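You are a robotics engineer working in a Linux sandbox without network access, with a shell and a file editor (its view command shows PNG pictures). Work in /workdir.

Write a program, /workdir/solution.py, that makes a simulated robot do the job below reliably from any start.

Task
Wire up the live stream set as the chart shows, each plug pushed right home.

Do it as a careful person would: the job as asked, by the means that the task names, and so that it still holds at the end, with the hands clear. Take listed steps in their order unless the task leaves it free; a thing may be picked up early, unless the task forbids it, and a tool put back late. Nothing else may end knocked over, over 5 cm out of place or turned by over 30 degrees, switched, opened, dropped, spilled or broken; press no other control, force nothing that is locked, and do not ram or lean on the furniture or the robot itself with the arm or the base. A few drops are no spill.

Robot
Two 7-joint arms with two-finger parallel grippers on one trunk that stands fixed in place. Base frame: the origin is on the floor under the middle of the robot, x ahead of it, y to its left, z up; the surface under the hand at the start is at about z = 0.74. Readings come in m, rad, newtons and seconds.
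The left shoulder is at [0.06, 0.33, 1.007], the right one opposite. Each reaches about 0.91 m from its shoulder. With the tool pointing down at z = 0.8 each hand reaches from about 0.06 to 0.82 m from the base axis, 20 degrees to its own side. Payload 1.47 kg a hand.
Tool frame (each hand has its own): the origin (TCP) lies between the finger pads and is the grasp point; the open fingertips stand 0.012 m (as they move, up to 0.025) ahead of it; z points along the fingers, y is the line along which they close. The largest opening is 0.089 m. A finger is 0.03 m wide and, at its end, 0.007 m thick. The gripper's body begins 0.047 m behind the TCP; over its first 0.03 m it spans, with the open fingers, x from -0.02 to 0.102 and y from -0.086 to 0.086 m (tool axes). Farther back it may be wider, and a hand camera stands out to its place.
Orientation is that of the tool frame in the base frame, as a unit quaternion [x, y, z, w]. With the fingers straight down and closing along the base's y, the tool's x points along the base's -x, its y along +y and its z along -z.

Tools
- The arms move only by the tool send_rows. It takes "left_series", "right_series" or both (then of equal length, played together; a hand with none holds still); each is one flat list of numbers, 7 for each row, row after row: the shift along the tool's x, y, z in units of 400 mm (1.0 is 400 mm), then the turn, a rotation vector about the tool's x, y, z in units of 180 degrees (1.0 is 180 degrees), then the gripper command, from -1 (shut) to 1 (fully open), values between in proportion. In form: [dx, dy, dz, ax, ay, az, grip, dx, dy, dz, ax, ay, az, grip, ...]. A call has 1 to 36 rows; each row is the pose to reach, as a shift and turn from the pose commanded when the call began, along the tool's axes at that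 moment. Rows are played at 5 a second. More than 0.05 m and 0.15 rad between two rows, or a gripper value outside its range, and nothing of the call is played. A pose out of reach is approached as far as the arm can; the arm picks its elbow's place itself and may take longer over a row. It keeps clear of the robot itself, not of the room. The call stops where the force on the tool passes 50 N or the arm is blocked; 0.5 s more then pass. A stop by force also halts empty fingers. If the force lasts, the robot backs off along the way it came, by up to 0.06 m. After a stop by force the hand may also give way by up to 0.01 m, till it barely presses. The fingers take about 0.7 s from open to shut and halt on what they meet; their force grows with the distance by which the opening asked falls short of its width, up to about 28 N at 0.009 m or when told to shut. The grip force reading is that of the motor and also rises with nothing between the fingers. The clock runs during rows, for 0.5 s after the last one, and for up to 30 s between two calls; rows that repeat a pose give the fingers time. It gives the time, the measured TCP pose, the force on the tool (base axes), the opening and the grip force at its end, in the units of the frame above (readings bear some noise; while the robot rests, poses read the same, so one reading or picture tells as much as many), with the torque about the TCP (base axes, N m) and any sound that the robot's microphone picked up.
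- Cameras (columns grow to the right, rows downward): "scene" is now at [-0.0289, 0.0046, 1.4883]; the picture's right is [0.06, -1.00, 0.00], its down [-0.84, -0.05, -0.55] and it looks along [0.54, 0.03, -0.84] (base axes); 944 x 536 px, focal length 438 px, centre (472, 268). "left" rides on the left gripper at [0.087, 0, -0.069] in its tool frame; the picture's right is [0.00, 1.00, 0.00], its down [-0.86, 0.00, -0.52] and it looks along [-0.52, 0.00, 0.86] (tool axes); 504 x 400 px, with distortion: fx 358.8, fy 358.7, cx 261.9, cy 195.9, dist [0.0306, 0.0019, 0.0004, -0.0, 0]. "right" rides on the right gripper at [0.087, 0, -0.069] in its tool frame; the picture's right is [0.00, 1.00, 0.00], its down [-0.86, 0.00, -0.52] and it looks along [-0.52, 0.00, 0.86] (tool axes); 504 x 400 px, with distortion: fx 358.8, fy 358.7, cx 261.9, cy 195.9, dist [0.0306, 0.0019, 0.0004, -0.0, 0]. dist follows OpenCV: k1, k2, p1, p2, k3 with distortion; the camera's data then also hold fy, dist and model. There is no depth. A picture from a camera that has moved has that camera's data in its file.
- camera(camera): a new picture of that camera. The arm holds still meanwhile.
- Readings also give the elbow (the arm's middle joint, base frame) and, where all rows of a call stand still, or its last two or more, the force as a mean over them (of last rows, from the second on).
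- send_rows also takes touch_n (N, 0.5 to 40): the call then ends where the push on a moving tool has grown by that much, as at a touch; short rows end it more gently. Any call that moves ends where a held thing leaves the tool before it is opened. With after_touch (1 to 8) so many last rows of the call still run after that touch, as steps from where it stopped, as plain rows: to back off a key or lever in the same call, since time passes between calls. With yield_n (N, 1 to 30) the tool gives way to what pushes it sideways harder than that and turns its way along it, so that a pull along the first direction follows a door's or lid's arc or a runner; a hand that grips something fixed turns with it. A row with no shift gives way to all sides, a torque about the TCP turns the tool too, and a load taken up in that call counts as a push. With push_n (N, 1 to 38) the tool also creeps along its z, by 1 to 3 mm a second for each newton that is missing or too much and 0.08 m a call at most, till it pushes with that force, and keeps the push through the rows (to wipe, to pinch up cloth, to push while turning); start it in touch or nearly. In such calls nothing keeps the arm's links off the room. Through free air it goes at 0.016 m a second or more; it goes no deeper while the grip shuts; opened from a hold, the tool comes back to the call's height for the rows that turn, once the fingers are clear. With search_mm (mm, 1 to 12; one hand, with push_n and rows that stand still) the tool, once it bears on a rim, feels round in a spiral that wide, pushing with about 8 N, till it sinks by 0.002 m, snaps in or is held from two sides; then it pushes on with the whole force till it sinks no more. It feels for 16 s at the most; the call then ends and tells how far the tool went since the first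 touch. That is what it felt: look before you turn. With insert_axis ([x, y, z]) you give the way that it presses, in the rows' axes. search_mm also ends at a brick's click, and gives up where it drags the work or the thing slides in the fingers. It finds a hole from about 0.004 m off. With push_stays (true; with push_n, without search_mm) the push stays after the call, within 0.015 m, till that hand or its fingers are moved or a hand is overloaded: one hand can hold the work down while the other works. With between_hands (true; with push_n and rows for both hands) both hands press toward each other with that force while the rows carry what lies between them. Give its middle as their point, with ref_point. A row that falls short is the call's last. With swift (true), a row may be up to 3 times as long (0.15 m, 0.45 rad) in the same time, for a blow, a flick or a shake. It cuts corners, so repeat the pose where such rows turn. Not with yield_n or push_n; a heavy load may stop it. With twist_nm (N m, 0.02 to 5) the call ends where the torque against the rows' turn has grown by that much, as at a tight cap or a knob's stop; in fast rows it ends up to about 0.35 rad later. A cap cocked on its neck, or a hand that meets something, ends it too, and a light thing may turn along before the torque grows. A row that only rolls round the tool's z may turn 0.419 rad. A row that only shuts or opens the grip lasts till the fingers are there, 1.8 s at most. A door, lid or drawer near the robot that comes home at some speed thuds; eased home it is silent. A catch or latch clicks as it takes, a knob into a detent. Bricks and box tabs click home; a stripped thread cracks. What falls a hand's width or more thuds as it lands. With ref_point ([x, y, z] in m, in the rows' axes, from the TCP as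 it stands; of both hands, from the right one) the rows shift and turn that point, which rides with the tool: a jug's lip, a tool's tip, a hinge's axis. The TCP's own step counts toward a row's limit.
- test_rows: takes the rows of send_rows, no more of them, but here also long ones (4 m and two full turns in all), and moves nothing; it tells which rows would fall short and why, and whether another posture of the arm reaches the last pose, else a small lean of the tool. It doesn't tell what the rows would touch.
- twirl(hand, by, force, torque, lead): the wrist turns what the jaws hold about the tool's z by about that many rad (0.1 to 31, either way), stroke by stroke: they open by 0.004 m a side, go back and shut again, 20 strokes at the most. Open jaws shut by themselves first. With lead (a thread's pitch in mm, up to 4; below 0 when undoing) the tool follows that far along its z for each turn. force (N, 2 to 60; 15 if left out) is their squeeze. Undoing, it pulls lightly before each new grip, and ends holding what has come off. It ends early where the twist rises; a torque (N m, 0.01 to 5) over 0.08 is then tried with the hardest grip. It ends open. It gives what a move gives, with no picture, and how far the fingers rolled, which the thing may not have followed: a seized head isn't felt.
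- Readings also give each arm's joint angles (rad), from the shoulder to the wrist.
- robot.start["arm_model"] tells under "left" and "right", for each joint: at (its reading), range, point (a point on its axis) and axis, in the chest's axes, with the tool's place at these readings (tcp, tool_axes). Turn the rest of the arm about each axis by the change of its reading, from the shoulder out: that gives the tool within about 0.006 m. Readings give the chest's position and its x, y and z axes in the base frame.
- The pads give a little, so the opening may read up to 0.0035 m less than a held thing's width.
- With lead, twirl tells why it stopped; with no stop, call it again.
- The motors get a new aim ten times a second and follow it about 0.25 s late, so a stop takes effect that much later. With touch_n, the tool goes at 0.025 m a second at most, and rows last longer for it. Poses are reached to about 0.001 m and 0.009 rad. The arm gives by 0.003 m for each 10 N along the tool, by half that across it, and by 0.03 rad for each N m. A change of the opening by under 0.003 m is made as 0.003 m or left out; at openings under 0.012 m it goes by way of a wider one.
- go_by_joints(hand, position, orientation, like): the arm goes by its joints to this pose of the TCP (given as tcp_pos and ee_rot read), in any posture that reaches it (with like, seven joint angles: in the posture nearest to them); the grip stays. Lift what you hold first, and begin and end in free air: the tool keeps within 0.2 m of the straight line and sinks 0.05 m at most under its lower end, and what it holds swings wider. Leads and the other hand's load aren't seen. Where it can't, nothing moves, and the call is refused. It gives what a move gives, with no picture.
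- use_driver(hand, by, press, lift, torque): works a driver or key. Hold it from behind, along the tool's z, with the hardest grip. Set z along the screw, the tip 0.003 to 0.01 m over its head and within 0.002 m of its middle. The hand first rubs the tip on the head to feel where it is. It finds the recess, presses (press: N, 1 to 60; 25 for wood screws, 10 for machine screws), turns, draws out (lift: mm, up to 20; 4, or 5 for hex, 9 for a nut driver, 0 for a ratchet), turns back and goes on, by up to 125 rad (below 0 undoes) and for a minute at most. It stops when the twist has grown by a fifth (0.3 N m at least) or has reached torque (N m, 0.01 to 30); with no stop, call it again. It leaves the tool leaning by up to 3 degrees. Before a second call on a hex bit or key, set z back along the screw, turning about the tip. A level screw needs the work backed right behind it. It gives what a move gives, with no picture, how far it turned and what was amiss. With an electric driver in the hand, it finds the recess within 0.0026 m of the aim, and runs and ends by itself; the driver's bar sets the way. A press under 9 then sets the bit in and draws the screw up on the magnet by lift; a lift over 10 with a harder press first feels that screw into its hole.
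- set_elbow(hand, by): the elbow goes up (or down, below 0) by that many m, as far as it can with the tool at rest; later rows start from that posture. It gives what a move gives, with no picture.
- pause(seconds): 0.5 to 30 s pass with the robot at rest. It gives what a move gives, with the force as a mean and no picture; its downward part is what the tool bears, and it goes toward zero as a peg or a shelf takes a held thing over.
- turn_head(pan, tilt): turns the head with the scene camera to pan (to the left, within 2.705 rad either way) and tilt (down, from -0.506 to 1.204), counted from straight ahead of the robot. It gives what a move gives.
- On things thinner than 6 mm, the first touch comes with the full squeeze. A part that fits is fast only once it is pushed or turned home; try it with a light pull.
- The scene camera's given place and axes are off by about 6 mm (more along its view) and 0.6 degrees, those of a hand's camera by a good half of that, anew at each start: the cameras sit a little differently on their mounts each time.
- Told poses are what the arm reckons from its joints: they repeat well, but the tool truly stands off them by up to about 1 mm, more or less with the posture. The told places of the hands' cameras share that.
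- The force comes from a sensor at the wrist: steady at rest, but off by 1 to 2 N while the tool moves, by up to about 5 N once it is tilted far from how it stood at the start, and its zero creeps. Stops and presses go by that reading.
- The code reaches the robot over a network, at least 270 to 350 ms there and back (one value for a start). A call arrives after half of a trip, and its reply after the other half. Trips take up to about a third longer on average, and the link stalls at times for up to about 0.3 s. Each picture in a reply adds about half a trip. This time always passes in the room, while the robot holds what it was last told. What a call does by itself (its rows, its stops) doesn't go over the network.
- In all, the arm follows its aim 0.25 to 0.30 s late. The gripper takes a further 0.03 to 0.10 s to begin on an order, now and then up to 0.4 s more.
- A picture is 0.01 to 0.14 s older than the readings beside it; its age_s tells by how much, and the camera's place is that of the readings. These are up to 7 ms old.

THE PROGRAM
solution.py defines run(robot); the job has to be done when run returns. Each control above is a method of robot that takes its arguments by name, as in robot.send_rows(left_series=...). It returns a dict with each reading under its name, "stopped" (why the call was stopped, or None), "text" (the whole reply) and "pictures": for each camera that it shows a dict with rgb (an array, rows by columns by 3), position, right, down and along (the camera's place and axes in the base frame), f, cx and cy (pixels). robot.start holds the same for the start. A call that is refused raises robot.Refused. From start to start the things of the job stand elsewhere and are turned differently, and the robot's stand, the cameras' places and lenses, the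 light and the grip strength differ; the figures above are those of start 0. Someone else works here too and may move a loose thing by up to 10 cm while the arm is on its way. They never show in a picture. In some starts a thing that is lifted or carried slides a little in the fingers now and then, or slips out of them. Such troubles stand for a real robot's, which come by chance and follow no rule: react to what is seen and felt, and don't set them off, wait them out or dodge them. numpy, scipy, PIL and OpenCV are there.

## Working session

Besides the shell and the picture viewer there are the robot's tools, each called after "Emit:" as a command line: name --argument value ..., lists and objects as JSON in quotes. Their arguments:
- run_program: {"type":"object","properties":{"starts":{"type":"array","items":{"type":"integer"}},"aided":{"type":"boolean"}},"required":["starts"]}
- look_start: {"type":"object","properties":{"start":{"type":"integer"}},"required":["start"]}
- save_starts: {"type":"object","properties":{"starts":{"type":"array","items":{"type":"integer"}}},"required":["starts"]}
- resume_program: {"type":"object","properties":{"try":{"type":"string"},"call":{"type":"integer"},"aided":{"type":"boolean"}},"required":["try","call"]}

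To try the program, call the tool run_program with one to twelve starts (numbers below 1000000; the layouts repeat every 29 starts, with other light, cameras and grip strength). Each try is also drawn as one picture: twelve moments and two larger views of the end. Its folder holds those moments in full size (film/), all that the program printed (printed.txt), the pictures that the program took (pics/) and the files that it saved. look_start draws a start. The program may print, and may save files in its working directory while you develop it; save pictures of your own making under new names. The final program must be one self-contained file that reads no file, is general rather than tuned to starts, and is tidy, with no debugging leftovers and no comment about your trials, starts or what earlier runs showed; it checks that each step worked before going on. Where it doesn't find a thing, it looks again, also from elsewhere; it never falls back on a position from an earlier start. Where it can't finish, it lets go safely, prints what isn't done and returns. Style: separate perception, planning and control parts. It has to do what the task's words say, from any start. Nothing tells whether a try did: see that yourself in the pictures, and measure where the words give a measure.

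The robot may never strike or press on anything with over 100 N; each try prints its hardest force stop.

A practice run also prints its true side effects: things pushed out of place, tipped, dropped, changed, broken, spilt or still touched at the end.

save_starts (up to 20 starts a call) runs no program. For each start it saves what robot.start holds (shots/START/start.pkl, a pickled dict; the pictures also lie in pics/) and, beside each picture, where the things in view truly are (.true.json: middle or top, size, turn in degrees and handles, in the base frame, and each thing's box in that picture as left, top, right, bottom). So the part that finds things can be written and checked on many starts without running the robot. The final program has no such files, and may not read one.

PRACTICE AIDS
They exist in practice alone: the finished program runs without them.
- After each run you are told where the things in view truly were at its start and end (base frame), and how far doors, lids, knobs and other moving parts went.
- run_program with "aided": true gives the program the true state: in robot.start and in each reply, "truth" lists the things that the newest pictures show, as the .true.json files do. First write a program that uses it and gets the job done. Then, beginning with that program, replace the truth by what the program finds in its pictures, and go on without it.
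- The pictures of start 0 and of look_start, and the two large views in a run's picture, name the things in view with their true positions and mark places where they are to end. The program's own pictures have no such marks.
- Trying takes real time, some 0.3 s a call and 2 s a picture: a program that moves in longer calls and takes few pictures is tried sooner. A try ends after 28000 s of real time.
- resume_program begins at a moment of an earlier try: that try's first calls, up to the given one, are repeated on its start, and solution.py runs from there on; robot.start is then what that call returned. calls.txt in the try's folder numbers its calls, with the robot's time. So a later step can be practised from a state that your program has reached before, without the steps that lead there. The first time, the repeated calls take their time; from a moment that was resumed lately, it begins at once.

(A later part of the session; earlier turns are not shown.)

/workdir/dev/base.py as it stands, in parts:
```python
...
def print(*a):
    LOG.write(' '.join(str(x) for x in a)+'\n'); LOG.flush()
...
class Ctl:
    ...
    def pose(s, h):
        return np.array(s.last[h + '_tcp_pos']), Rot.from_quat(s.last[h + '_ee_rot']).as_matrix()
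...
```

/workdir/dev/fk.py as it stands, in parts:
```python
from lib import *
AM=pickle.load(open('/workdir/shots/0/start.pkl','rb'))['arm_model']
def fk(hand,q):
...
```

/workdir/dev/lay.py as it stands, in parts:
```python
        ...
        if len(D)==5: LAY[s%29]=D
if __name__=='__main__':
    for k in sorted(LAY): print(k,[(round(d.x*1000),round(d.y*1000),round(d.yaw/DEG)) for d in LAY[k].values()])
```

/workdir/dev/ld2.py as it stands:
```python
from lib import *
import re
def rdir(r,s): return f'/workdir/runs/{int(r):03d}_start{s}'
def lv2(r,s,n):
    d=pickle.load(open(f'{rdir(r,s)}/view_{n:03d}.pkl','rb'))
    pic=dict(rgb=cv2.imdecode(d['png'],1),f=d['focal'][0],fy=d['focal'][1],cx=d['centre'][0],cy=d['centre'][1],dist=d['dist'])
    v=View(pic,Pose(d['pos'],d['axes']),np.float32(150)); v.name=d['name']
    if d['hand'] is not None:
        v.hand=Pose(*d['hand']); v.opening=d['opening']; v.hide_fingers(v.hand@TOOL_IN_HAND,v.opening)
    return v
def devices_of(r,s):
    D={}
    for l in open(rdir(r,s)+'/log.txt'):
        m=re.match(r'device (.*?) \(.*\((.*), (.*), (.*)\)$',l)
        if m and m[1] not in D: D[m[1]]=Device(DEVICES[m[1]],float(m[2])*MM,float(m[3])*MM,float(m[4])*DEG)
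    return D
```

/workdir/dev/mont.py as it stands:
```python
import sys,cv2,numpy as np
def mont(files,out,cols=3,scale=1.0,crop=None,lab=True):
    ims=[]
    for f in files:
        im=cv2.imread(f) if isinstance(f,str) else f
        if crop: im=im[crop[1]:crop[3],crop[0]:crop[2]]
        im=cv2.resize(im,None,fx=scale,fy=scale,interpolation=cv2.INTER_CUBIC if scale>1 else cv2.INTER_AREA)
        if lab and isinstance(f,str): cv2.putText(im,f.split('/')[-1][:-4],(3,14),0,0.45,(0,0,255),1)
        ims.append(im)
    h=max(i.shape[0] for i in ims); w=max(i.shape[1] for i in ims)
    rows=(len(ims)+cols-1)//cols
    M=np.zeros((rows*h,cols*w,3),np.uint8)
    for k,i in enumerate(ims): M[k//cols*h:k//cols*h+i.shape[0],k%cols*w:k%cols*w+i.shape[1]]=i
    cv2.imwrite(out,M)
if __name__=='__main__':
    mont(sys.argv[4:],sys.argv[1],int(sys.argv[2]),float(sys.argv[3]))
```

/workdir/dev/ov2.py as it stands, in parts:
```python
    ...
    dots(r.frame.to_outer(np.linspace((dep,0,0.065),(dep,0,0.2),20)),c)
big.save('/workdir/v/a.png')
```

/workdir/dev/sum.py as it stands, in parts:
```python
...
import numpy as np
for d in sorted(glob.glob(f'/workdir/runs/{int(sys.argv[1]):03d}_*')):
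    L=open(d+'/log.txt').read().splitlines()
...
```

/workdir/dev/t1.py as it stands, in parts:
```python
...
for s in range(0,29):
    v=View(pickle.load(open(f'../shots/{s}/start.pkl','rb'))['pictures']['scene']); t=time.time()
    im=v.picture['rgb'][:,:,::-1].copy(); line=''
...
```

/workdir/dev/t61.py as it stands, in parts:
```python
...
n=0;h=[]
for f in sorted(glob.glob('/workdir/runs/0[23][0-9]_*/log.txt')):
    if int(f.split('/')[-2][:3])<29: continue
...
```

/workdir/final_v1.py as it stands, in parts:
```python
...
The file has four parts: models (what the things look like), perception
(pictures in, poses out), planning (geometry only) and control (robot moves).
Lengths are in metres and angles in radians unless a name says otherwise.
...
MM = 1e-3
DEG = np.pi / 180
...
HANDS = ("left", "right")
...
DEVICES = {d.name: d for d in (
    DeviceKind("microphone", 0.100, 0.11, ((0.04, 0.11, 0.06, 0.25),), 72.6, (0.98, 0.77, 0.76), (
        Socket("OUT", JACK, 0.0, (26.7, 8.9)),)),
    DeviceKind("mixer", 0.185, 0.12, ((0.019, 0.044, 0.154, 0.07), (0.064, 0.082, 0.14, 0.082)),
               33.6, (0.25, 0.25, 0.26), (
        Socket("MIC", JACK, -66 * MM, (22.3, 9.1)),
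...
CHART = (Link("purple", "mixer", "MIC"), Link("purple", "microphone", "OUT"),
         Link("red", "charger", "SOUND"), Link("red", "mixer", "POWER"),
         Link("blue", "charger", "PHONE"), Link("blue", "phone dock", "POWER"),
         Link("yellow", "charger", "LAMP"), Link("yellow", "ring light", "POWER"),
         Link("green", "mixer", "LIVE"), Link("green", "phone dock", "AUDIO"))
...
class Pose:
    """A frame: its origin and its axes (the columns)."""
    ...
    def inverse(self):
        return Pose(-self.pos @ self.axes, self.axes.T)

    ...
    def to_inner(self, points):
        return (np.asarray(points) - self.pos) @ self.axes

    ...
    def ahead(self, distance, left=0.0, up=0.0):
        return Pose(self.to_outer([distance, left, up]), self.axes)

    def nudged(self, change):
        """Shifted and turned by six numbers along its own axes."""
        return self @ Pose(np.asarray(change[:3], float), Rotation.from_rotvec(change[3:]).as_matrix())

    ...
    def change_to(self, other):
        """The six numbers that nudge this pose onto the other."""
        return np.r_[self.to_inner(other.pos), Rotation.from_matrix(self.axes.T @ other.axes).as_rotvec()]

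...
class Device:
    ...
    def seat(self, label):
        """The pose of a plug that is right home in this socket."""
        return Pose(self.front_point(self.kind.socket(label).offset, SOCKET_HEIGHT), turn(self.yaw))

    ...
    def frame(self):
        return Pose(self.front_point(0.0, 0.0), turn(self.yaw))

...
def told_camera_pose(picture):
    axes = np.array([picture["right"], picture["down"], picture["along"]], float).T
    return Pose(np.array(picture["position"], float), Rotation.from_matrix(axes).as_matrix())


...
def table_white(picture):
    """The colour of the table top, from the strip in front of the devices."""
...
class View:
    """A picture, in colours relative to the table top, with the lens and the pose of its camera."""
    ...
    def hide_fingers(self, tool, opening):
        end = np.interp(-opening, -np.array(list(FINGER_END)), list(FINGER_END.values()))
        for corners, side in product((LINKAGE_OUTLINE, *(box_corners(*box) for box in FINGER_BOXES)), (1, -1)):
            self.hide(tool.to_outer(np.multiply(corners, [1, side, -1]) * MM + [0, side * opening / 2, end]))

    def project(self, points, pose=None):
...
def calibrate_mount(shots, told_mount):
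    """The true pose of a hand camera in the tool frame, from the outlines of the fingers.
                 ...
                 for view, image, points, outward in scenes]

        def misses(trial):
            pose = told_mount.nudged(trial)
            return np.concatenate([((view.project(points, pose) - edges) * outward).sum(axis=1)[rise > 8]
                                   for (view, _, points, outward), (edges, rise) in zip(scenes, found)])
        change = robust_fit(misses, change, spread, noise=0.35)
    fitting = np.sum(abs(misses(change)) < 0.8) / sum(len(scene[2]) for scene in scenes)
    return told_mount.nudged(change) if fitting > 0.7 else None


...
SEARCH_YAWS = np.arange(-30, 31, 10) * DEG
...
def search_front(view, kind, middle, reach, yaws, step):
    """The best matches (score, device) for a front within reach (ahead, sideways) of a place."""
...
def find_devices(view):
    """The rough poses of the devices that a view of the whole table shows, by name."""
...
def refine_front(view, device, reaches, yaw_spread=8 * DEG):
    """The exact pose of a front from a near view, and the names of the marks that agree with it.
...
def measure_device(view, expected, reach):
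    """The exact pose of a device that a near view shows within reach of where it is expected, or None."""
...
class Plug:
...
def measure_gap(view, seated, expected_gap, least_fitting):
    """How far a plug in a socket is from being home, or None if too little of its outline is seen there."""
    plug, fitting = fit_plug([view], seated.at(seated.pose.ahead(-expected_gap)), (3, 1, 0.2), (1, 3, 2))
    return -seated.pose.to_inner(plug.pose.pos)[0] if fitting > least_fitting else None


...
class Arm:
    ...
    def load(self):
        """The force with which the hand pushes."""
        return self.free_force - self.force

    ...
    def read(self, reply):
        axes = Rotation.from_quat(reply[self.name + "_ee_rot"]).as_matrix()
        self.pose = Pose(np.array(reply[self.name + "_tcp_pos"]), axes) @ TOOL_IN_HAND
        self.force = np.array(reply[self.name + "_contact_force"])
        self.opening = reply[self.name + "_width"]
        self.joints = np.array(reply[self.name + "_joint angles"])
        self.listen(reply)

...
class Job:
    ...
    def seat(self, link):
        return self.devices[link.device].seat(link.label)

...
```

```bash
cd /workdir; cat > dev/chk.py <<'EOF'
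"""Offline check of final-build runs from their saved pictures: chk.py RUN"""
import pickle,sys,glob,json,os,numpy as np,cv2
sys.path.insert(0,'/workdir')
from final_v1 import *
from multiprocessing import Pool
def pic(f):
    d=json.load(open(f[:-3]+'json')); d['rgb']=cv2.imread(f)[...,::-1].copy(); return d
def one(d):
    cv2.setNumThreads(1)
    fs=sorted(glob.glob(d+'/pics/*.png'),key=lambda f:int(os.path.basename(f).split('_')[0]))[3:]
    fix={};white={};tolds={};notes=[]
    st=pickle.load(open('/workdir/shots/'+d.split('start')[-1]+'/start.pkl','rb'))
    for h in HANDS:
        told=Pose(np.array(st[h+'_tcp_pos']),Rotation.from_quat(st[h+'_ee_rot']).as_matrix()).inverse()@told_camera_pose(st['pictures'][h])
        a,b=[pic(f) for f in fs if h in os.path.basename(f)][:2]
        m=None
        for o1,o2 in ((0.0887,0.0403),(0.0889,0.04),(0.0887,0.041),(0.0887,0.0395),(0.088,0.04)):
            m=calibrate_mount([(a,o1),(b,o2)],told)
            if m is not None: break
        if m is None: notes.append('nocal '+h)
        fix[h]=told.inverse()@(m or told); white[h]=table_white(a); tolds[h]=told
    def view(f):
        p=pic(f); h='left' if 'left' in os.path.basename(f) else 'right'
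        v=View(p,told_camera_pose(p)@fix[h],white[h]); v.hide_fingers(told_camera_pose(p)@tolds[h].inverse(),0.0887); return v
    sc=[i for i,f in enumerate(fs) if 'scene' in f]
    def rough(i):
        p=pic(fs[i]); return find_devices(View(p,told_camera_pose(p),table_white(p)))
    r0,r1=rough(sc[0]),rough(sc[-1])
    early=[view(f) for f in fs[sc[0]+1:sc[1]]]; late=[view(f) for f in fs[sc[-1]+1:]]
    def nearest(vs,p): return sorted(vs,key=lambda v:abs(v.pose.to_inner(p)[0])+0.1*np.linalg.norm(v.pose.pos-p))
    first={}
    for n in DEVICES:
        for r in (r0.get(n),r1.get(n)):
            if r is not None and first.get(n) is None:
                first[n]=next(filter(None,(measure_device(v,r,0.04) for v in nearest(early,r.frame.pos))),None)
    last={};gaps=[];tiles=[]
    for link in CHART:
        f0=first.get(link.device) or r1.get(link.device)
        dv=None
        if f0 is not None:
            guess=r1.get(link.device) or f0
            if np.hypot(guess.x-f0.x,guess.y-f0.y)>0.08: guess=f0
            for v in nearest(late,f0.seat(link.label).pos)[:3]:
                dv=measure_device(v,last.get(link.device,f0),0.04) or measure_device(v,guess,0.04)
                if dv:
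                    g=measure_gap(v,Plug(link.lead,link.kind,dv.seat(link.label)),0.0,0.38)
                    if g is not None: break
        if dv is None: gaps.append('?'); tiles.append(np.zeros((130,110,3),np.uint8)); continue
        last[link.device]=dv
        gaps.append(None if g is None else round(float(g)*1000,1))
        x,y=v.project(dv.seat(link.label).ahead(-0.008).pos)
        t=cv2.getRectSubPix(np.clip(v.rgb*190,0,255).astype(np.uint8),(110,130),(float(x),float(y)))
        tiles.append(t[::-1,::-1,::-1])
    moved={k[:4]:(round(1000*np.hypot(last[k].x-first[k].x,last[k].y-first[k].y)),round(float(last[k].yaw-first[k].yaw)/DEG)) if first.get(k) else '?' for k in last}
    row=np.hstack(tiles).copy(); cv2.putText(row,d.split('start')[-1],(2,14),0,0.5,(0,0,255),2)
    return f"{os.path.basename(d)} gaps {gaps} moved {moved} {notes}",row
if __name__=='__main__':
    with Pool(4) as p: res=p.map(one,sorted(glob.glob(f'/workdir/runs/{int(sys.argv[1]):03d}_*')))
    for t,_ in res: print(t)
    cv2.imwrite('/workdir/v/a.png',np.vstack([r for _,r in res]))
EOF
time python3 dev/chk.py 42; ls runs/042_start1002/film
```

```text
042_start1000 gaps [0.3, -0.5, -0.2, 0.2, -0.1, 0.0, 0.2, -0.0, 0.6, -0.1] moved {'mixe': (10, 2), 'micr': (1, 0), 'char': (4, 0), 'phon': (1, 1), 'ring': (1, 0)} []
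042_start1001 gaps [0.2, -0.7, 1.1, 0.2, 0.6, 0.0, 0.1, 0.0, 0.4, 0.2] moved {'mixe': (3, -1), 'micr': (2, 1), 'char': (12, -4), 'phon': (9, 0), 'ring': (0, 0)} []
042_start1002 gaps [0.2, -0.2, 0.1, 0.3, -0.1, 0.2, 0.1, 0.3, 0.5, 0.1] moved {'mixe': (88, 0), 'micr': (1, 0), 'char': (10, 2), 'phon': (3, -1), 'ring': (0, 0)} []
042_start1003 gaps [0.4, 0.1, -0.3, 0.3, 0.1, 0.4, 0.1, 0.5, 0.4, -0.0] moved {'mixe': (8, -2), 'micr': (2, 1), 'char': (4, 0), 'phon': (1, 0), 'ring': (0, 0)} []
042_start1004 gaps [0.3, -0.3, 0.1, 0.1, -0.2, -0.0, 0.0, -0.1, 0.4, -0.2] moved {'mixe': (2, 0), 'micr': (1, 0), 'char': (3, -1), 'phon': (3, 0), 'ring': (2, -1)} []
042_start1005 gaps [0.3, 0.1, -0.1, -0.0, 0.1, 0.3, 0.1, 0.2, 0.3, 0.2] moved {'mixe': (10, 1), 'micr': (1, 0), 'char': (3, 0), 'phon': (2, -1), 'ring': (0, 0)} []
042_start1006 gaps [0.3, -0.6, -0.1, 0.2, 0.2, -0.0, -0.2, 0.1, 0.6, 0.2] moved {'mixe': (4, 0), 'micr': (1, 0), 'char': (5, -2), 'phon': (5, -1), 'ring': (1, 0)} []
042_start1007 gaps [0.1, -0.1, -0.0, 0.1, -0.1, 0.1, 0.0, -0.1, 0.3, -0.2] moved {'mixe': (2, -1), 'micr': (1, 0), 'char': (3, 0), 'phon': (4, 1), 'ring': (1, 0)} []
042_start1008 gaps [0.3, -0.9, 0.4, 0.4, -0.3, -0.0, 0.6, 0.0, 1.1, 0.0] moved {'mixe': (3, 2), 'micr': (1, 0), 'char': (7, -5), 'phon': (5, 0), 'ring': (0, 0)} []
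042_start1009 gaps [0.0, -0.3, -0.2, 0.4, 0.5, -0.0, 0.0, -0.1, 0.5, -0.4] moved {'mixe': (1, 0), 'micr': (5, 1), 'char': (4, 1), 'phon': (3, 0), 'ring': (0, 0)} []
042_start1010 gaps [0.2, -0.5, -0.0, 1.3, -0.2, 0.5, 0.0, 0.2, 0.9, -0.3] moved {'mixe': (5, 1), 'micr': (1, 0), 'char': (9, 0), 'phon': (2, 0), 'ring': (1, 0)} []
042_start1011 gaps [0.7, -0.3, 0.2, 0.2, -0.3, 0.1, 0.1, 0.2, 0.3, -0.2] moved {'mixe': (8, 0), 'micr': (2, 0), 'char': (5, 2), 'phon': (5, 0), 'ring': (1, 0)} []
00_0s.png
01_51s.png
02_102s.png
03_153s.png
04_232s.png
05_352s.png
06_499s.png
07_634s.png
08_747s.png
09_848s.png
10_976s.png
11_1132s.png
real	1m18.624s
user	2m27.993s
sys	0m3.997s
```

```bash
cd /workdir; cp v/a.png v/m42.png; python3 - <<'EOF'
import cv2,glob,numpy as np,os
fs=sorted(glob.glob('runs/042_start1002/pics/*scene.png'),key=lambda f:int(os.path.basename(f).split('_')[0]))
ims=[cv2.imread(f)[60:400] for f in (fs[1],fs[2],fs[-1])]
print(fs[1],fs[2],fs[-1])
cv2.imwrite('v/b.png',np.vstack(ims))
EOF
```

```text
runs/042_start1002/pics/017_scene.png runs/042_start1002/pics/049_scene.png runs/042_start1002/pics/532_scene.png
```

View /workdir/v/m42.png

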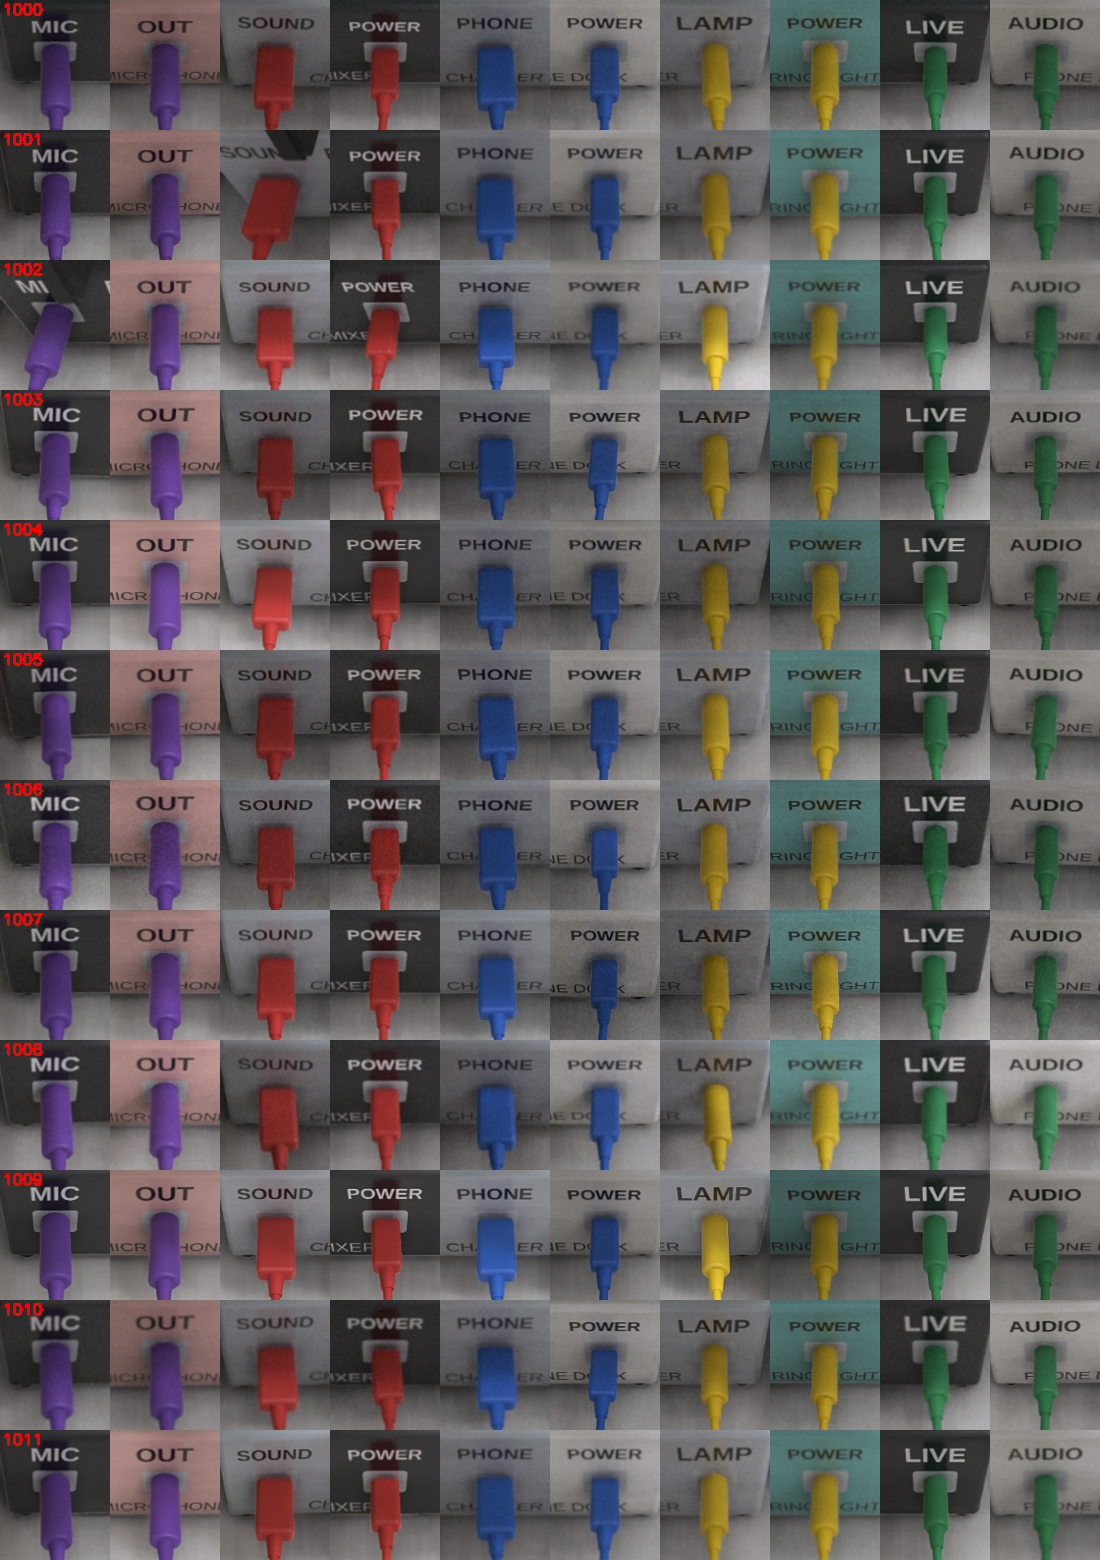

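View /workdir/v/b.png

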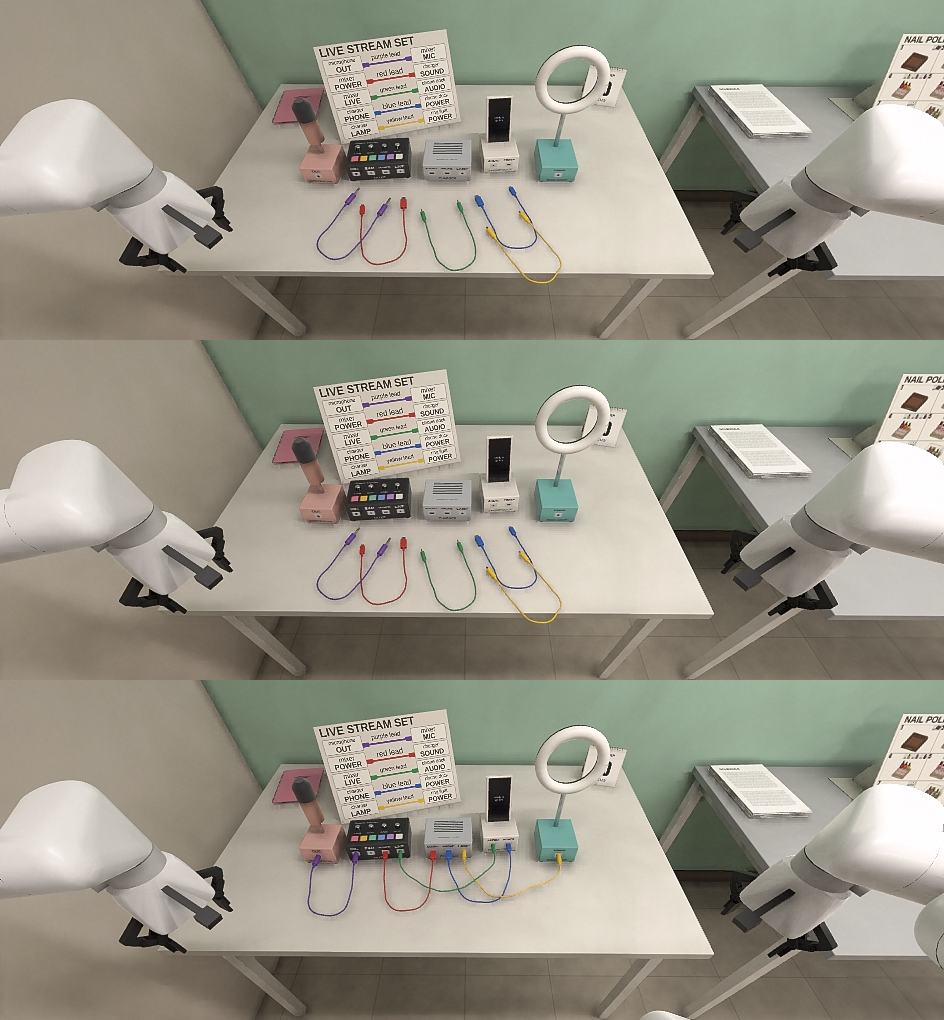

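```bash
cd /workdir; cat > dev/alias.py <<'EOF'
import pickle,sys,glob,json,os,numpy as np,cv2
sys.path.insert(0,'/workdir')
from final_v1 import *
def pic(f):
    d=json.load(open(f[:-3]+'json')); d['rgb']=cv2.imread(f)[...,::-1].copy(); return d
d='/workdir/runs/042_start1002'
fs=sorted(glob.glob(d+'/pics/*.png'),key=lambda f:int(os.path.basename(f).split('_')[0]))[3:]
fix={};white={};tolds={}
st=pickle.load(open('/workdir/shots/1002/start.pkl','rb'))
for h in HANDS:
    told=Pose(np.array(st[h+'_tcp_pos']),Rotation.from_quat(st[h+'_ee_rot']).as_matrix()).inverse()@told_camera_pose(st['pictures'][h])
    a,b=[pic(f) for f in fs if h in os.path.basename(f)][:2]
    for o1,o2 in ((0.0887,0.0403),(0.0889,0.04),(0.0887,0.041),(0.0887,0.0395),(0.088,0.04)):
        m=calibrate_mount([(a,o1),(b,o2)],told)
        print(h,o1,o2,None if m is None else np.round(told.change_to(m)*1000,1))
        if m is not None and h not in fix: fix[h]=told.inverse()@m
    white[h]=table_white(a); tolds[h]=told
def view(f):
    p=pic(f); h='left' if 'left' in os.path.basename(f) else 'right'
    v=View(p,told_camera_pose(p)@fix[h],white[h]); v.hide_fingers(told_camera_pose(p)@tolds[h].inverse(),0.0887); return v
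sc=[i for i,f in enumerate(fs) if 'scene' in f]
p=pic(fs[sc[0]]); sv=View(p,told_camera_pose(p),table_white(p))
r0=find_devices(sv)
for n,r in r0.items(): print(n,round(r.x,3),round(r.y,3),round(r.yaw/DEG))
for s,r in search_front(sv,DEVICES['mixer'],np.array([0.64,0]),(0.16,0.62),SEARCH_YAWS,2.5*MM): print('cand',round(s,2),round(r.x,3),round(r.y,3),round(r.yaw/DEG))
for f in fs[sc[0]+1:sc[1]]:
    v=view(f); r=r0['mixer']
    m=measure_device(v,r,0.04)
    print(os.path.basename(f),np.round(v.pose.pos,3),None if m is None else (round(m.x,4),round(m.y,4),round(m.yaw/DEG,1),refine_front(v,m,(2.5*MM,))[1]))
EOF
python3 dev/alias.py; ls shots/1002/pics 2>/dev/null || ls shots/1002; python3 - <<'EOF'
import json,glob
for f in glob.glob('/workdir/shots/1002/**/*scene*.true.json',recursive=True):
    t=json.load(open(f))
    for x in (t if isinstance(t,list) else t.get('things',t)):
        if 'mix' in str(x)[:60]: print(x)
EOF
```

```text
left 0.0887 0.0403 None
left 0.0889 0.04 [ -3.4   4.1 -11.3   7.6   2.8   2.4]
left 0.0887 0.041 None
left 0.0887 0.0395 [ -3.2   3.8 -10.9   4.9   1.4   3. ]
left 0.088 0.04 None
right 0.0887 0.0403 None
right 0.0889 0.04 [-3.4  2.6 -8.5  7.2  0.9 -0.7]
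right 0.0887 0.041 None
right 0.0887 0.0395 [-3.3  1.9 -7.8  0.6  0.7 -0.5]
right 0.088 0.04 None
microphone 0.668 0.455 0
mixer 0.685 0.238 0
charger 0.68 0.075 0
phone dock 0.716 -0.087 10
ring light 0.673 -0.252 0
cand 0.46 0.685 0.238 0
cand 0.42 0.689 0.282 10
cand 0.37 0.695 0.194 10
020_left.png [0.519 0.452 0.936] None
022_left.png [0.538 0.236 0.938] None
025_left.png [0.517 0.275 0.935] None
027_left.png [0.518 0.196 0.936] None
030_left.png [0.532 0.073 0.936] None
035_right.png [ 0.57  -0.104  0.932] None
038_right.png [ 0.525 -0.256  0.935] None
042_left.png [0.312 0.418 1.049] None
045_left.png [0.541 0.28  0.936] (np.float64(0.6993), np.float64(0.2053), np.float64(5.4), {'label EAR', 'EAR', 'MIC'})
000_left.json
000_left.png
000_left.true.json
000_right.json
000_right.png
000_right.true.json
000_scene.json
000_scene.png
000_scene.true.json
```

```bash
cd /workdir; nproc; cat dev/ed.py; cat dev/build.py; ls runs | wc -l; ls shots | tr '\n' ' '; grep -n "trace" src/p5_control.py | head -60; head -30 runs/041_start*/printed.txt | head -60
```

```text
2
def sub(path, old, new):
    s=open(path).read(); assert s.count(old)==1,(s.count(old),old); open(path,'w').write(s.replace(old,new))
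P0,P1,P2,P3,P4,P5=['/workdir/src/'+n+'.py' for n in 'p0_models p1_camera p2_devices p3_plugs p4_planning p5_control'.split()]
import sys,glob,re
src=''.join(open(f).read() for f in sorted(glob.glob('/workdir/src/p*.py')))
if len(sys.argv)>1 and sys.argv[1]=='final':
    src=''.join(l for l in src.splitlines(True) if not re.match(r'\s*trace(_\w+)?\(',l))
else:
    src+=open('/workdir/dev/hooks.py').read()
compile(src,'solution.py','exec')
open('/workdir/solution.py','w').write(src); print(len(src.splitlines()),'lines')
146
0 1 10 1000 1001 1002 1003 1004 1005 1006 1007 1008 1009 1010 1011 11 12 13 14 15 16 17 18 19 2 20 21 22 23 24 25 26 27 28 29 3 4 5 58 6 7 8 87 9 62:        trace("      test", self.name, mm(poses[-1].pos), deg(hand_angles(self.name, poses[-1])), verdict["text"][:200])
72:            trace_reply(self, poses[count - 1], reply)
97:        trace("      swung", self.name, mm(self.pose.pos), mm(self.pose.pos - pose.pos), self.joints)
144:        trace_view(self.name, self.view, self)
157:            trace("calibrate", self.name, mount and mm(mount.pos - told.pos), self.white)
250:        trace_view("scene", self.scene, None)
264:            trace("device", rough.kind.name, dev(rough), dev(device))
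279:                trace("scene fix", mm(self.scene_fix[:3]), deg(self.scene_fix[3:]))
300:        trace("  loose", lead, [(round(score, 2), plug.kind.name, mm(plug.middle[:2]), deg(plug.pose.yaw)) for score, plug in matches[:len(links) + 1]])
315:        trace("  rank", link, "buried %.2f" % buried, "hemmed %.2f" % hemmed_in, "fence", fence)
356:        trace("  examined", plug and (plug.kind.name, mm(plug.middle), deg(plug.pose.yaw), "rough off", mm(rough.middle - plug.middle)))
418:        trace("  width", mm(arm.opening), "z", mm(arm.pose.pos[2] - grasp.pose.pos[2]))
436:            trace("  SNAG in drawing out")
442:            trace("  WOULD HOOK")
454:            trace("  SNAG in carrying")
466:        trace_grasp(link, arm, plug, grasp, place, cords)
480:            trace("  sight", dev(known), dev(device))
510:        trace("  watch creep", mm(self.shoved[link.device]), dev(device), "felt", mm(felt), "seen", seen and mm(seen), "snap", arm.snapped)
557:                        trace_hold(link, helper, device, roll, way[-1], taken)
574:        trace("  steady touch", mm(helper.pose.pos - pose.pos))
619:            trace("  HAUL")
622:            trace("  DOWN")
632:            trace("  UNSTEADIED")
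659:            trace("  touch", mm(offset), "depth", mm(kind.pin_length - gap), "at", mm(self.seat(link).to_inner((arm.pose @ grasp.hold).pos)))
689:        trace_grasp(link, arm, plug, grasp, None, cords)
707:            trace("inspect", link, dev(self.devices[link.device]), dev(device))
755:            trace("SETBACK", [str(argument)[:40] for argument in arguments[:1]], setback)
779:        trace("NEXT", link)
781:            trace("  MAY STICK")
==> runs/041_start214/printed.txt <==
Taking it up anew: the plug had to be laid out first
Taking it up anew: the plug had to be laid out first
Taking it up anew: the plug had to be laid out first

==> runs/041_start225/printed.txt <==

==> runs/041_start241/printed.txt <==

==> runs/041_start243/printed.txt <==
Taking it up anew: the plug had to be laid out first
Taking it up anew: the plug had to be laid out first

==> runs/041_start252/printed.txt <==

==> runs/041_start253/printed.txt <==
```

```bash
cd /workdir; python3 - <<'EOF'
import cv2,numpy as np
a=[cv2.imread(f'runs/042_start1002/pics/{n}.png') for n in ('006_left','008_left','011_right','013_right','022_left','045_left')]
cv2.imwrite('v/b.png',np.vstack([np.hstack(a[:3]),np.hstack(a[3:])]))
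EOF
cat runs/042_start1002/pics/006_left.json
```

```text
{"position": [0.3151, 0.3016, 0.898], "right": [0.001, 1.0, -0.0005], "down": [0.856, -0.0006, 0.5171], "along": [0.5171, -0.001, -0.856], "f": 358.8, "cx": 261.9, "cy": 195.9, "fy": 358.7, "dist": [0.0306, 0.0019, 0.0004, -0.0, 0], "model": "radial", "age_s": 0.049}
```

View /workdir/v/b.png

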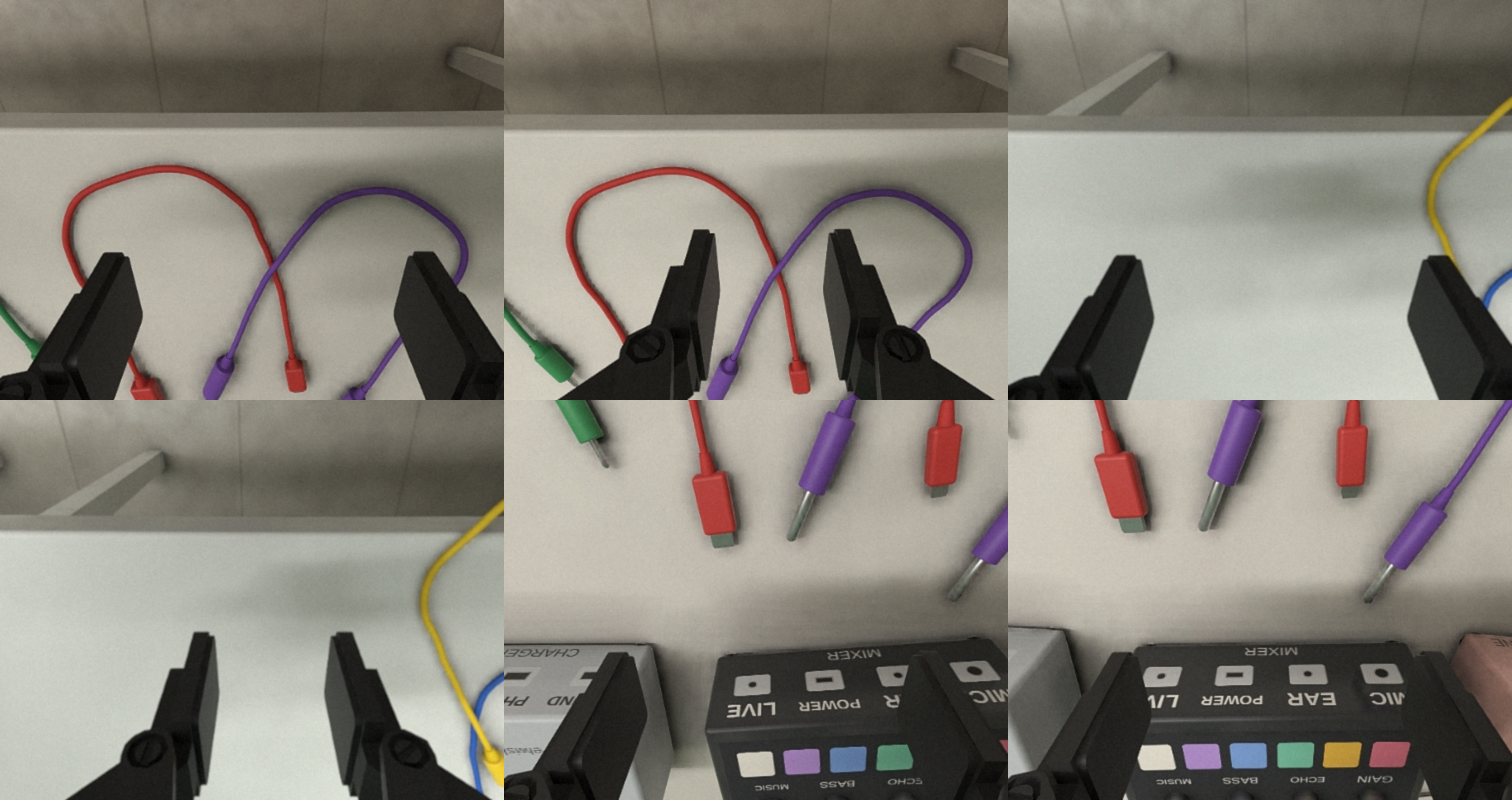

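```bash
cd /workdir; cat dev/hooks.py; ls runs/041_start214 | head; head -20 runs/041_start214/log.txt 2>/dev/null; ls dev
```

```text
# ---- dev hooks
import pickle as _pickle, time as _time
np.set_printoptions(suppress=True, linewidth=200)
_LOG = {'f': None, 'n': 0, 't': 0.0, 'truth': None}
def mm(v): return np.round(np.asarray(v, float) * 1000, 1).tolist()
def deg(v): return np.round(np.asarray(v, float) / DEG, 1).tolist()
def dev(d): return None if d is None else (mm(d.x), mm(d.y), deg(d.yaw))
def trace(*a):
    if _LOG['f'] is None: _LOG['f'] = open('log.txt', 'w')
    _LOG['f'].write(' '.join(str(x) for x in a) + '\n'); _LOG['f'].flush()
def trace_reply(arm, goal, reply):
    _LOG['t'] = reply['time']
    extra = [(k, v) for k, v in reply.items() if not k.startswith(('left', 'right', 'chest', 'head', 'text', 'pict', 'time', 'truth', 'stops')) and v is not None]
    extra += [(k, v) for k, v in reply.items() if 'reach' in k]
    e = goal.change_to(arm.pose)
    trace('      .', arm.name[0], reply['time'], mm(arm.pose.pos), deg(hand_angles(arm.name, arm.pose)), 'err', mm(e[:3]), deg(np.linalg.norm(e[3:])), 'F', np.round(arm.force @ arm.pose.axes, 1).tolist(), 'w', mm(arm.opening), 'J', np.round(reply[arm.name + '_joint angles'], 1).tolist(), str(extra)[:230] if extra else '')
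def trace_view(name, view, arm):
    _LOG['n'] += 1
    trace('      view', _LOG['n'], name)
    rgb = np.clip(view.rgb * 150, 0, 255).round().astype(np.uint8)
    _pickle.dump(dict(name=name, png=cv2.imencode('.png', rgb)[1], pos=view.pose.pos, axes=view.pose.axes, focal=view.focal, centre=view.centre, dist=view.distortion,
                      hand=arm and (arm.pose.pos, arm.pose.axes), opening=arm and arm.opening), open('view_%03d.pkl' % _LOG['n'], 'wb'))
def trace_grasp(link, arm, plug, grasp, place, cords):
    trace('  grasp', link, arm.name, 'firm' if grasp.firm else 'LOOSE' if grasp.free else 'BLOCKED', 'cost %.1f' % grasp.cost, 'open', mm(grasp.opening), 'angles', deg(hand_angles(arm.name, grasp.pose)), 'hold', mm(grasp.hold.pos), 'place', place and mm(place.pos))
    _pickle.dump(dict(lead=plug.lead, kind=plug.kind.name, plug=(plug.pose.pos, plug.pose.axes), hand=(grasp.pose.pos, grasp.pose.axes), opening=grasp.opening, cords=np.vstack(list(cords.values()))), open('grasp_%03d.pkl' % _LOG['n'], 'wb'))
def trace_hold(link, helper, device, roll, pose, taken):
    hp = pose.to_outer(hand_points(0.0)); f = hp[hand_points(0.0)[:, 2] < 0]
    trace('  hold', link, helper.name, 'roll', round(roll, 2), 'spot', mm(device.frame.to_inner(f[f[:, 2].argmin()])[:2]), 'z', np.round(pose.axes[:, 2], 2), 'cam', np.round(-pose.axes[:, 0], 2), 'room', mm(KDTree(taken).query(hp)[0].min()))
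calls.txt
film
film.png
grasp_010.pkl
grasp_022.pkl
grasp_033.pkl
grasp_042.pkl
grasp_053.pkl
grasp_063.pkl
grasp_071.pkl
      . l 3.0 [379.3, 300.2, 979.6] [0.0, 0.0, 0.1] err [-0.7, 0.2, -0.4] 0.1 F [-0.5, 0.3, -0.3] w 88.7 J [-0.3, -0.6, 0.4, 2.5, 0.2, 1.2, 3.0] 
      . r 5.0 [379.5, -299.8, 979.3] [-0.0, -0.1, 0.2] err [-0.5, 0.2, -0.7] 0.3 F [-0.3, -0.2, 0.1] w 88.7 J [0.3, -0.5, -0.2, 2.5, -0.1, 1.2, -3.0] 
      . l 7.4 [400.2, 299.0, 831.1] [0.0, 0.0, 0.0] err [0.2, -1.0, 1.1] 0.0 F [0.0, 0.1, 0.0] w 88.7 J [-0.5, -0.2, 0.6, 2.7, 0.2, 0.7, 3.1] 
      . l 9.7 [400.4, 300.3, 829.4] [0.0, 0.0, 0.0] err [0.4, 0.3, -0.6] 0.0 F [-0.3, -0.1, 0.1] w 40.5 J [-0.5, -0.2, 0.6, 2.7, 0.2, 0.7, 3.1] 
calibrate left [-2.0, -0.2, 1.0] [169.96387 163.47266 146.9375 ]
      . r 13.2 [399.9, -301.0, 830.5] [0.0, 0.0, 0.0] err [-0.1, -1.0, 0.5] 0.0 F [-0.2, 0.1, -0.1] w 88.7 J [0.3, -0.2, -0.3, 2.7, -0.1, 0.6, -3.0] 
      . r 15.4 [400.1, -299.9, 830.3] [-0.1, 0.0, 0.0] err [0.1, 0.1, 0.3] 0.1 F [-0.4, 0.2, -0.2] w 39.5 J [0.3, -0.2, -0.3, 2.7, -0.1, 0.6, -3.0] 
calibrate right [3.9, 0.9, -1.4] [211.35938 199.42041 177.8125 ]
      . l 19.6 [299.9, 500.5, 979.7] [64.9, 0.1, -0.4] err [0.4, 0.3, -0.3] 0.4 F [-0.0, 0.1, -0.1] w 88.7 J [-1.6, -0.9, 0.8, 2.5, 0.6, 1.4, 3.1] 
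      swung left [300.0, 500.9, 980.2] [0.1, 0.4, 0.5] [-0.042 -0.717 -0.475  2.548 -0.316  1.262 -2.323]
      . r 29.8 [300.5, -499.3, 980.6] [-64.8, -0.2, -0.1] err [-0.4, 0.7, 0.6] 0.3 F [-0.2, 0.1, -0.2] w 88.7 J [-0.2, -0.7, -0.3, 2.6, -0.2, 1.2, -2.4] 
      view 1 scene
      . l 38.8 [566.1, 472.3, 855.5] [5.0, 0.2, -0.3] err [-0.7, -1.1, -1.5] 0.4 F [-0.2, 0.1, 0.1] w 88.7 J [1.7, -1.1, -1.6, 1.9, -1.2, 1.4, -2.6] 
      view 2 left
device microphone (626.5, 478.7, 10.0) (616.4, 466.0, 9.1)
      . l 41.8 [561.9, 283.9, 856.4] [5.0, 0.2, 0.4] err [-0.2, 0.4, -0.6] 0.4 F [-0.2, 0.1, -0.1] w 88.7 J [2.0, -1.1, -1.6, 2.0, -1.1, 1.4, -2.2] 
      view 3 left
device mixer (621.9, 288.7, 10.0) (612.8, 280.2, 8.6)
      . l 45.1 [560.0, 92.0, 857.1] [0.1, -0.3, 0.1] err [0.0, -0.5, 0.1] 0.4 F [-0.3, 0.1, 0.4] w 88.7 J [2.6, -1.1, -1.7, 1.8, -1.1, 1.4, -2.0] 
      view 4 left
alias.py
ba.py
base.py
build.py
camu.py
car.py
chk.py
comp.py
devs.pkl
dl.py
e1.py
e10.py
e11.py
e12.py
e2.py
e3.py
e4.py
e5.py
e6.py
e7.py
e8.py
e9.py
ed.py
errs.py
face.py
fing.py
fk.py
hj.py
holds.py
hooks.py
hp.py
ins.py
ins2.py
insp.py
lay.py
ld.py
ld2.py
lib.py
lint.py
log.txt
mont.py
ov1.py
ov2.py
seg.sh
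sum.py
t1.py
t10.py
t11.py
t12.py
t13.py
t14.py
t15.py
t16.py
t17.py
t18.py
t19.py
t2.py
t20.py
t21.py
t22.py
t3.py
t30.py
t31.py
t32.py
t33.py
t34.py
t35.py
t36.py
t37.py
t4.py
t40.py
t41.py
t42.py
t43.py
t5.py
t50.py
t51.py
t52.py
t53.py
t54.py
t55.py
t6.py
t60.py
t61.py
t7.py
t8.py
t9.py
txt.py
v1.py
vg.py
vv.py
x1.py
x2.py
x3.py
x4.py
x5.py
x6.py
x7.py
x8.py
x9.py
```

```bash
cd /workdir; grep -h "^calibrate" runs/*/log.txt | wc -l; grep "^calibrate.*None" runs/*/log.txt; cat > dev/calstat.py <<'EOF'
import sys,glob,json,os,re,numpy as np,cv2
src=open('/workdir/final_v1.py').read().replace("return told_mount.nudged(change) if fitting > 0.7 else None","return fitting")
import types; M=types.ModuleType('m'); sys.modules['m']=M; exec(src,M.__dict__)
def pic(f):
    d=json.load(open(f[:-3]+'json')); d['rgb']=cv2.imread(f)[...,::-1].copy(); return d
s,c=0.5168,0.8561
told=M.Pose(np.array([0.087,0,-0.069]),M.Rotation.from_matrix(np.array([[0,1,0],[-c,0,-s],[-s,0,c]]).T).as_matrix())
out=[];seen=set()
for d in sorted(glob.glob('/workdir/runs/0[34]*'),reverse=True):
    if not os.path.exists(d+'/log.txt') or d.split('start')[-1] in seen: continue
    L=open(d+'/log.txt').read().splitlines()[:12]
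    fs=sorted(glob.glob(d+'/pics/*.png'),key=lambda f:int(os.path.basename(f).split('_')[0]))[3:]
    for i,l in enumerate(L):
        if l.startswith('calibrate'):
            seen.add(d.split('start')[-1])
            h=l.split()[1]; ws=[float(re.search(r' w ([\d.]+)',x).group(1))/1000 for x in L[i-2:i]]
            ps=[pic(f) for f in [f for f in fs if h in os.path.basename(f)][:2]]
            if len(ps)==2: out.append((round(float(M.calibrate_mount(list(zip(ps,ws)),told)),2),os.path.basename(d),h,ws))
out.sort(); print(len(out)); print(*out[:8],sep='\n'); print(np.percentile([o[0] for o in out],[5,25,50,95]))
EOF
python3 dev/calstat.py
```

```text
224
72
(0.77, '041_start214', 'left', [0.0887, 0.0405])
(0.79, '032_start148', 'left', [0.0888, 0.039700000000000006])
(0.82, '036_start138', 'left', [0.0887, 0.0405])
(0.83, '038_start163', 'left', [0.0888, 0.040299999999999996])
(0.84, '035_start18', 'left', [0.0888, 0.04])
(0.84, '037_start150', 'right', [0.0887, 0.040100000000000004])
(0.85, '037_start150', 'left', [0.0887, 0.040100000000000004])
(0.85, '038_start172', 'left', [0.0889, 0.0402])
[0.8355 0.91   0.94   0.98  ]
```

```bash
cd /workdir; cat dev/vv.py; cat dev/lib.py | head -50
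```

```text
from ld2 import *
r=sys.argv[1]; ims=[]
for n in sys.argv[2:]:
    v=lv2(r,*map(int,n.split(":"))); im=show(v); im=np.ascontiguousarray(im[130:410,220:724] if v.name=='scene' else im[::-1,::-1]); cv2.putText(im,n,(5,20),0,0.7,(0,0,255),2); ims.append(im)
mont(ims,'../v/b.png',min(3,len(ims)),1.0)
import glob,sys,pickle,time,json
sys.path.insert(0,'/workdir/dev')
from mont import mont
for f in sorted(glob.glob('/workdir/src/p*.py'))+['/workdir/dev/hooks.py']: exec(compile(open(f).read(),f,'exec'))
np.set_printoptions(suppress=True,precision=4,linewidth=200)
def trace(*a): print(*a)
KINDS={k.name:k for k in (JACK,MINI_JACK,BARREL,USB_A,USB_C)}
def rd(r): return sorted(glob.glob(f'/workdir/runs/{int(r):03d}_*'))[0]
def lv(r,n):
    d=pickle.load(open(f'{rd(r)}/view_{n:03d}.pkl','rb'))
    pic=dict(rgb=cv2.imdecode(d['png'],1),f=d['focal'][0],fy=d['focal'][1],cx=d['centre'][0],cy=d['centre'][1],dist=d['dist'])
    v=View(pic,Pose(d['pos'],d['axes']),np.float32(150)); v.name=d['name']
    if d['hand'] is not None:
        v.hand=Pose(*d['hand']); v.opening=d['opening']; v.hide_fingers(v.hand@TOOL_IN_HAND,v.opening)
    return v
def show(v): return np.ascontiguousarray(np.clip(v.rgb[:,:,::-1]*200,0,255).astype(np.uint8))
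```

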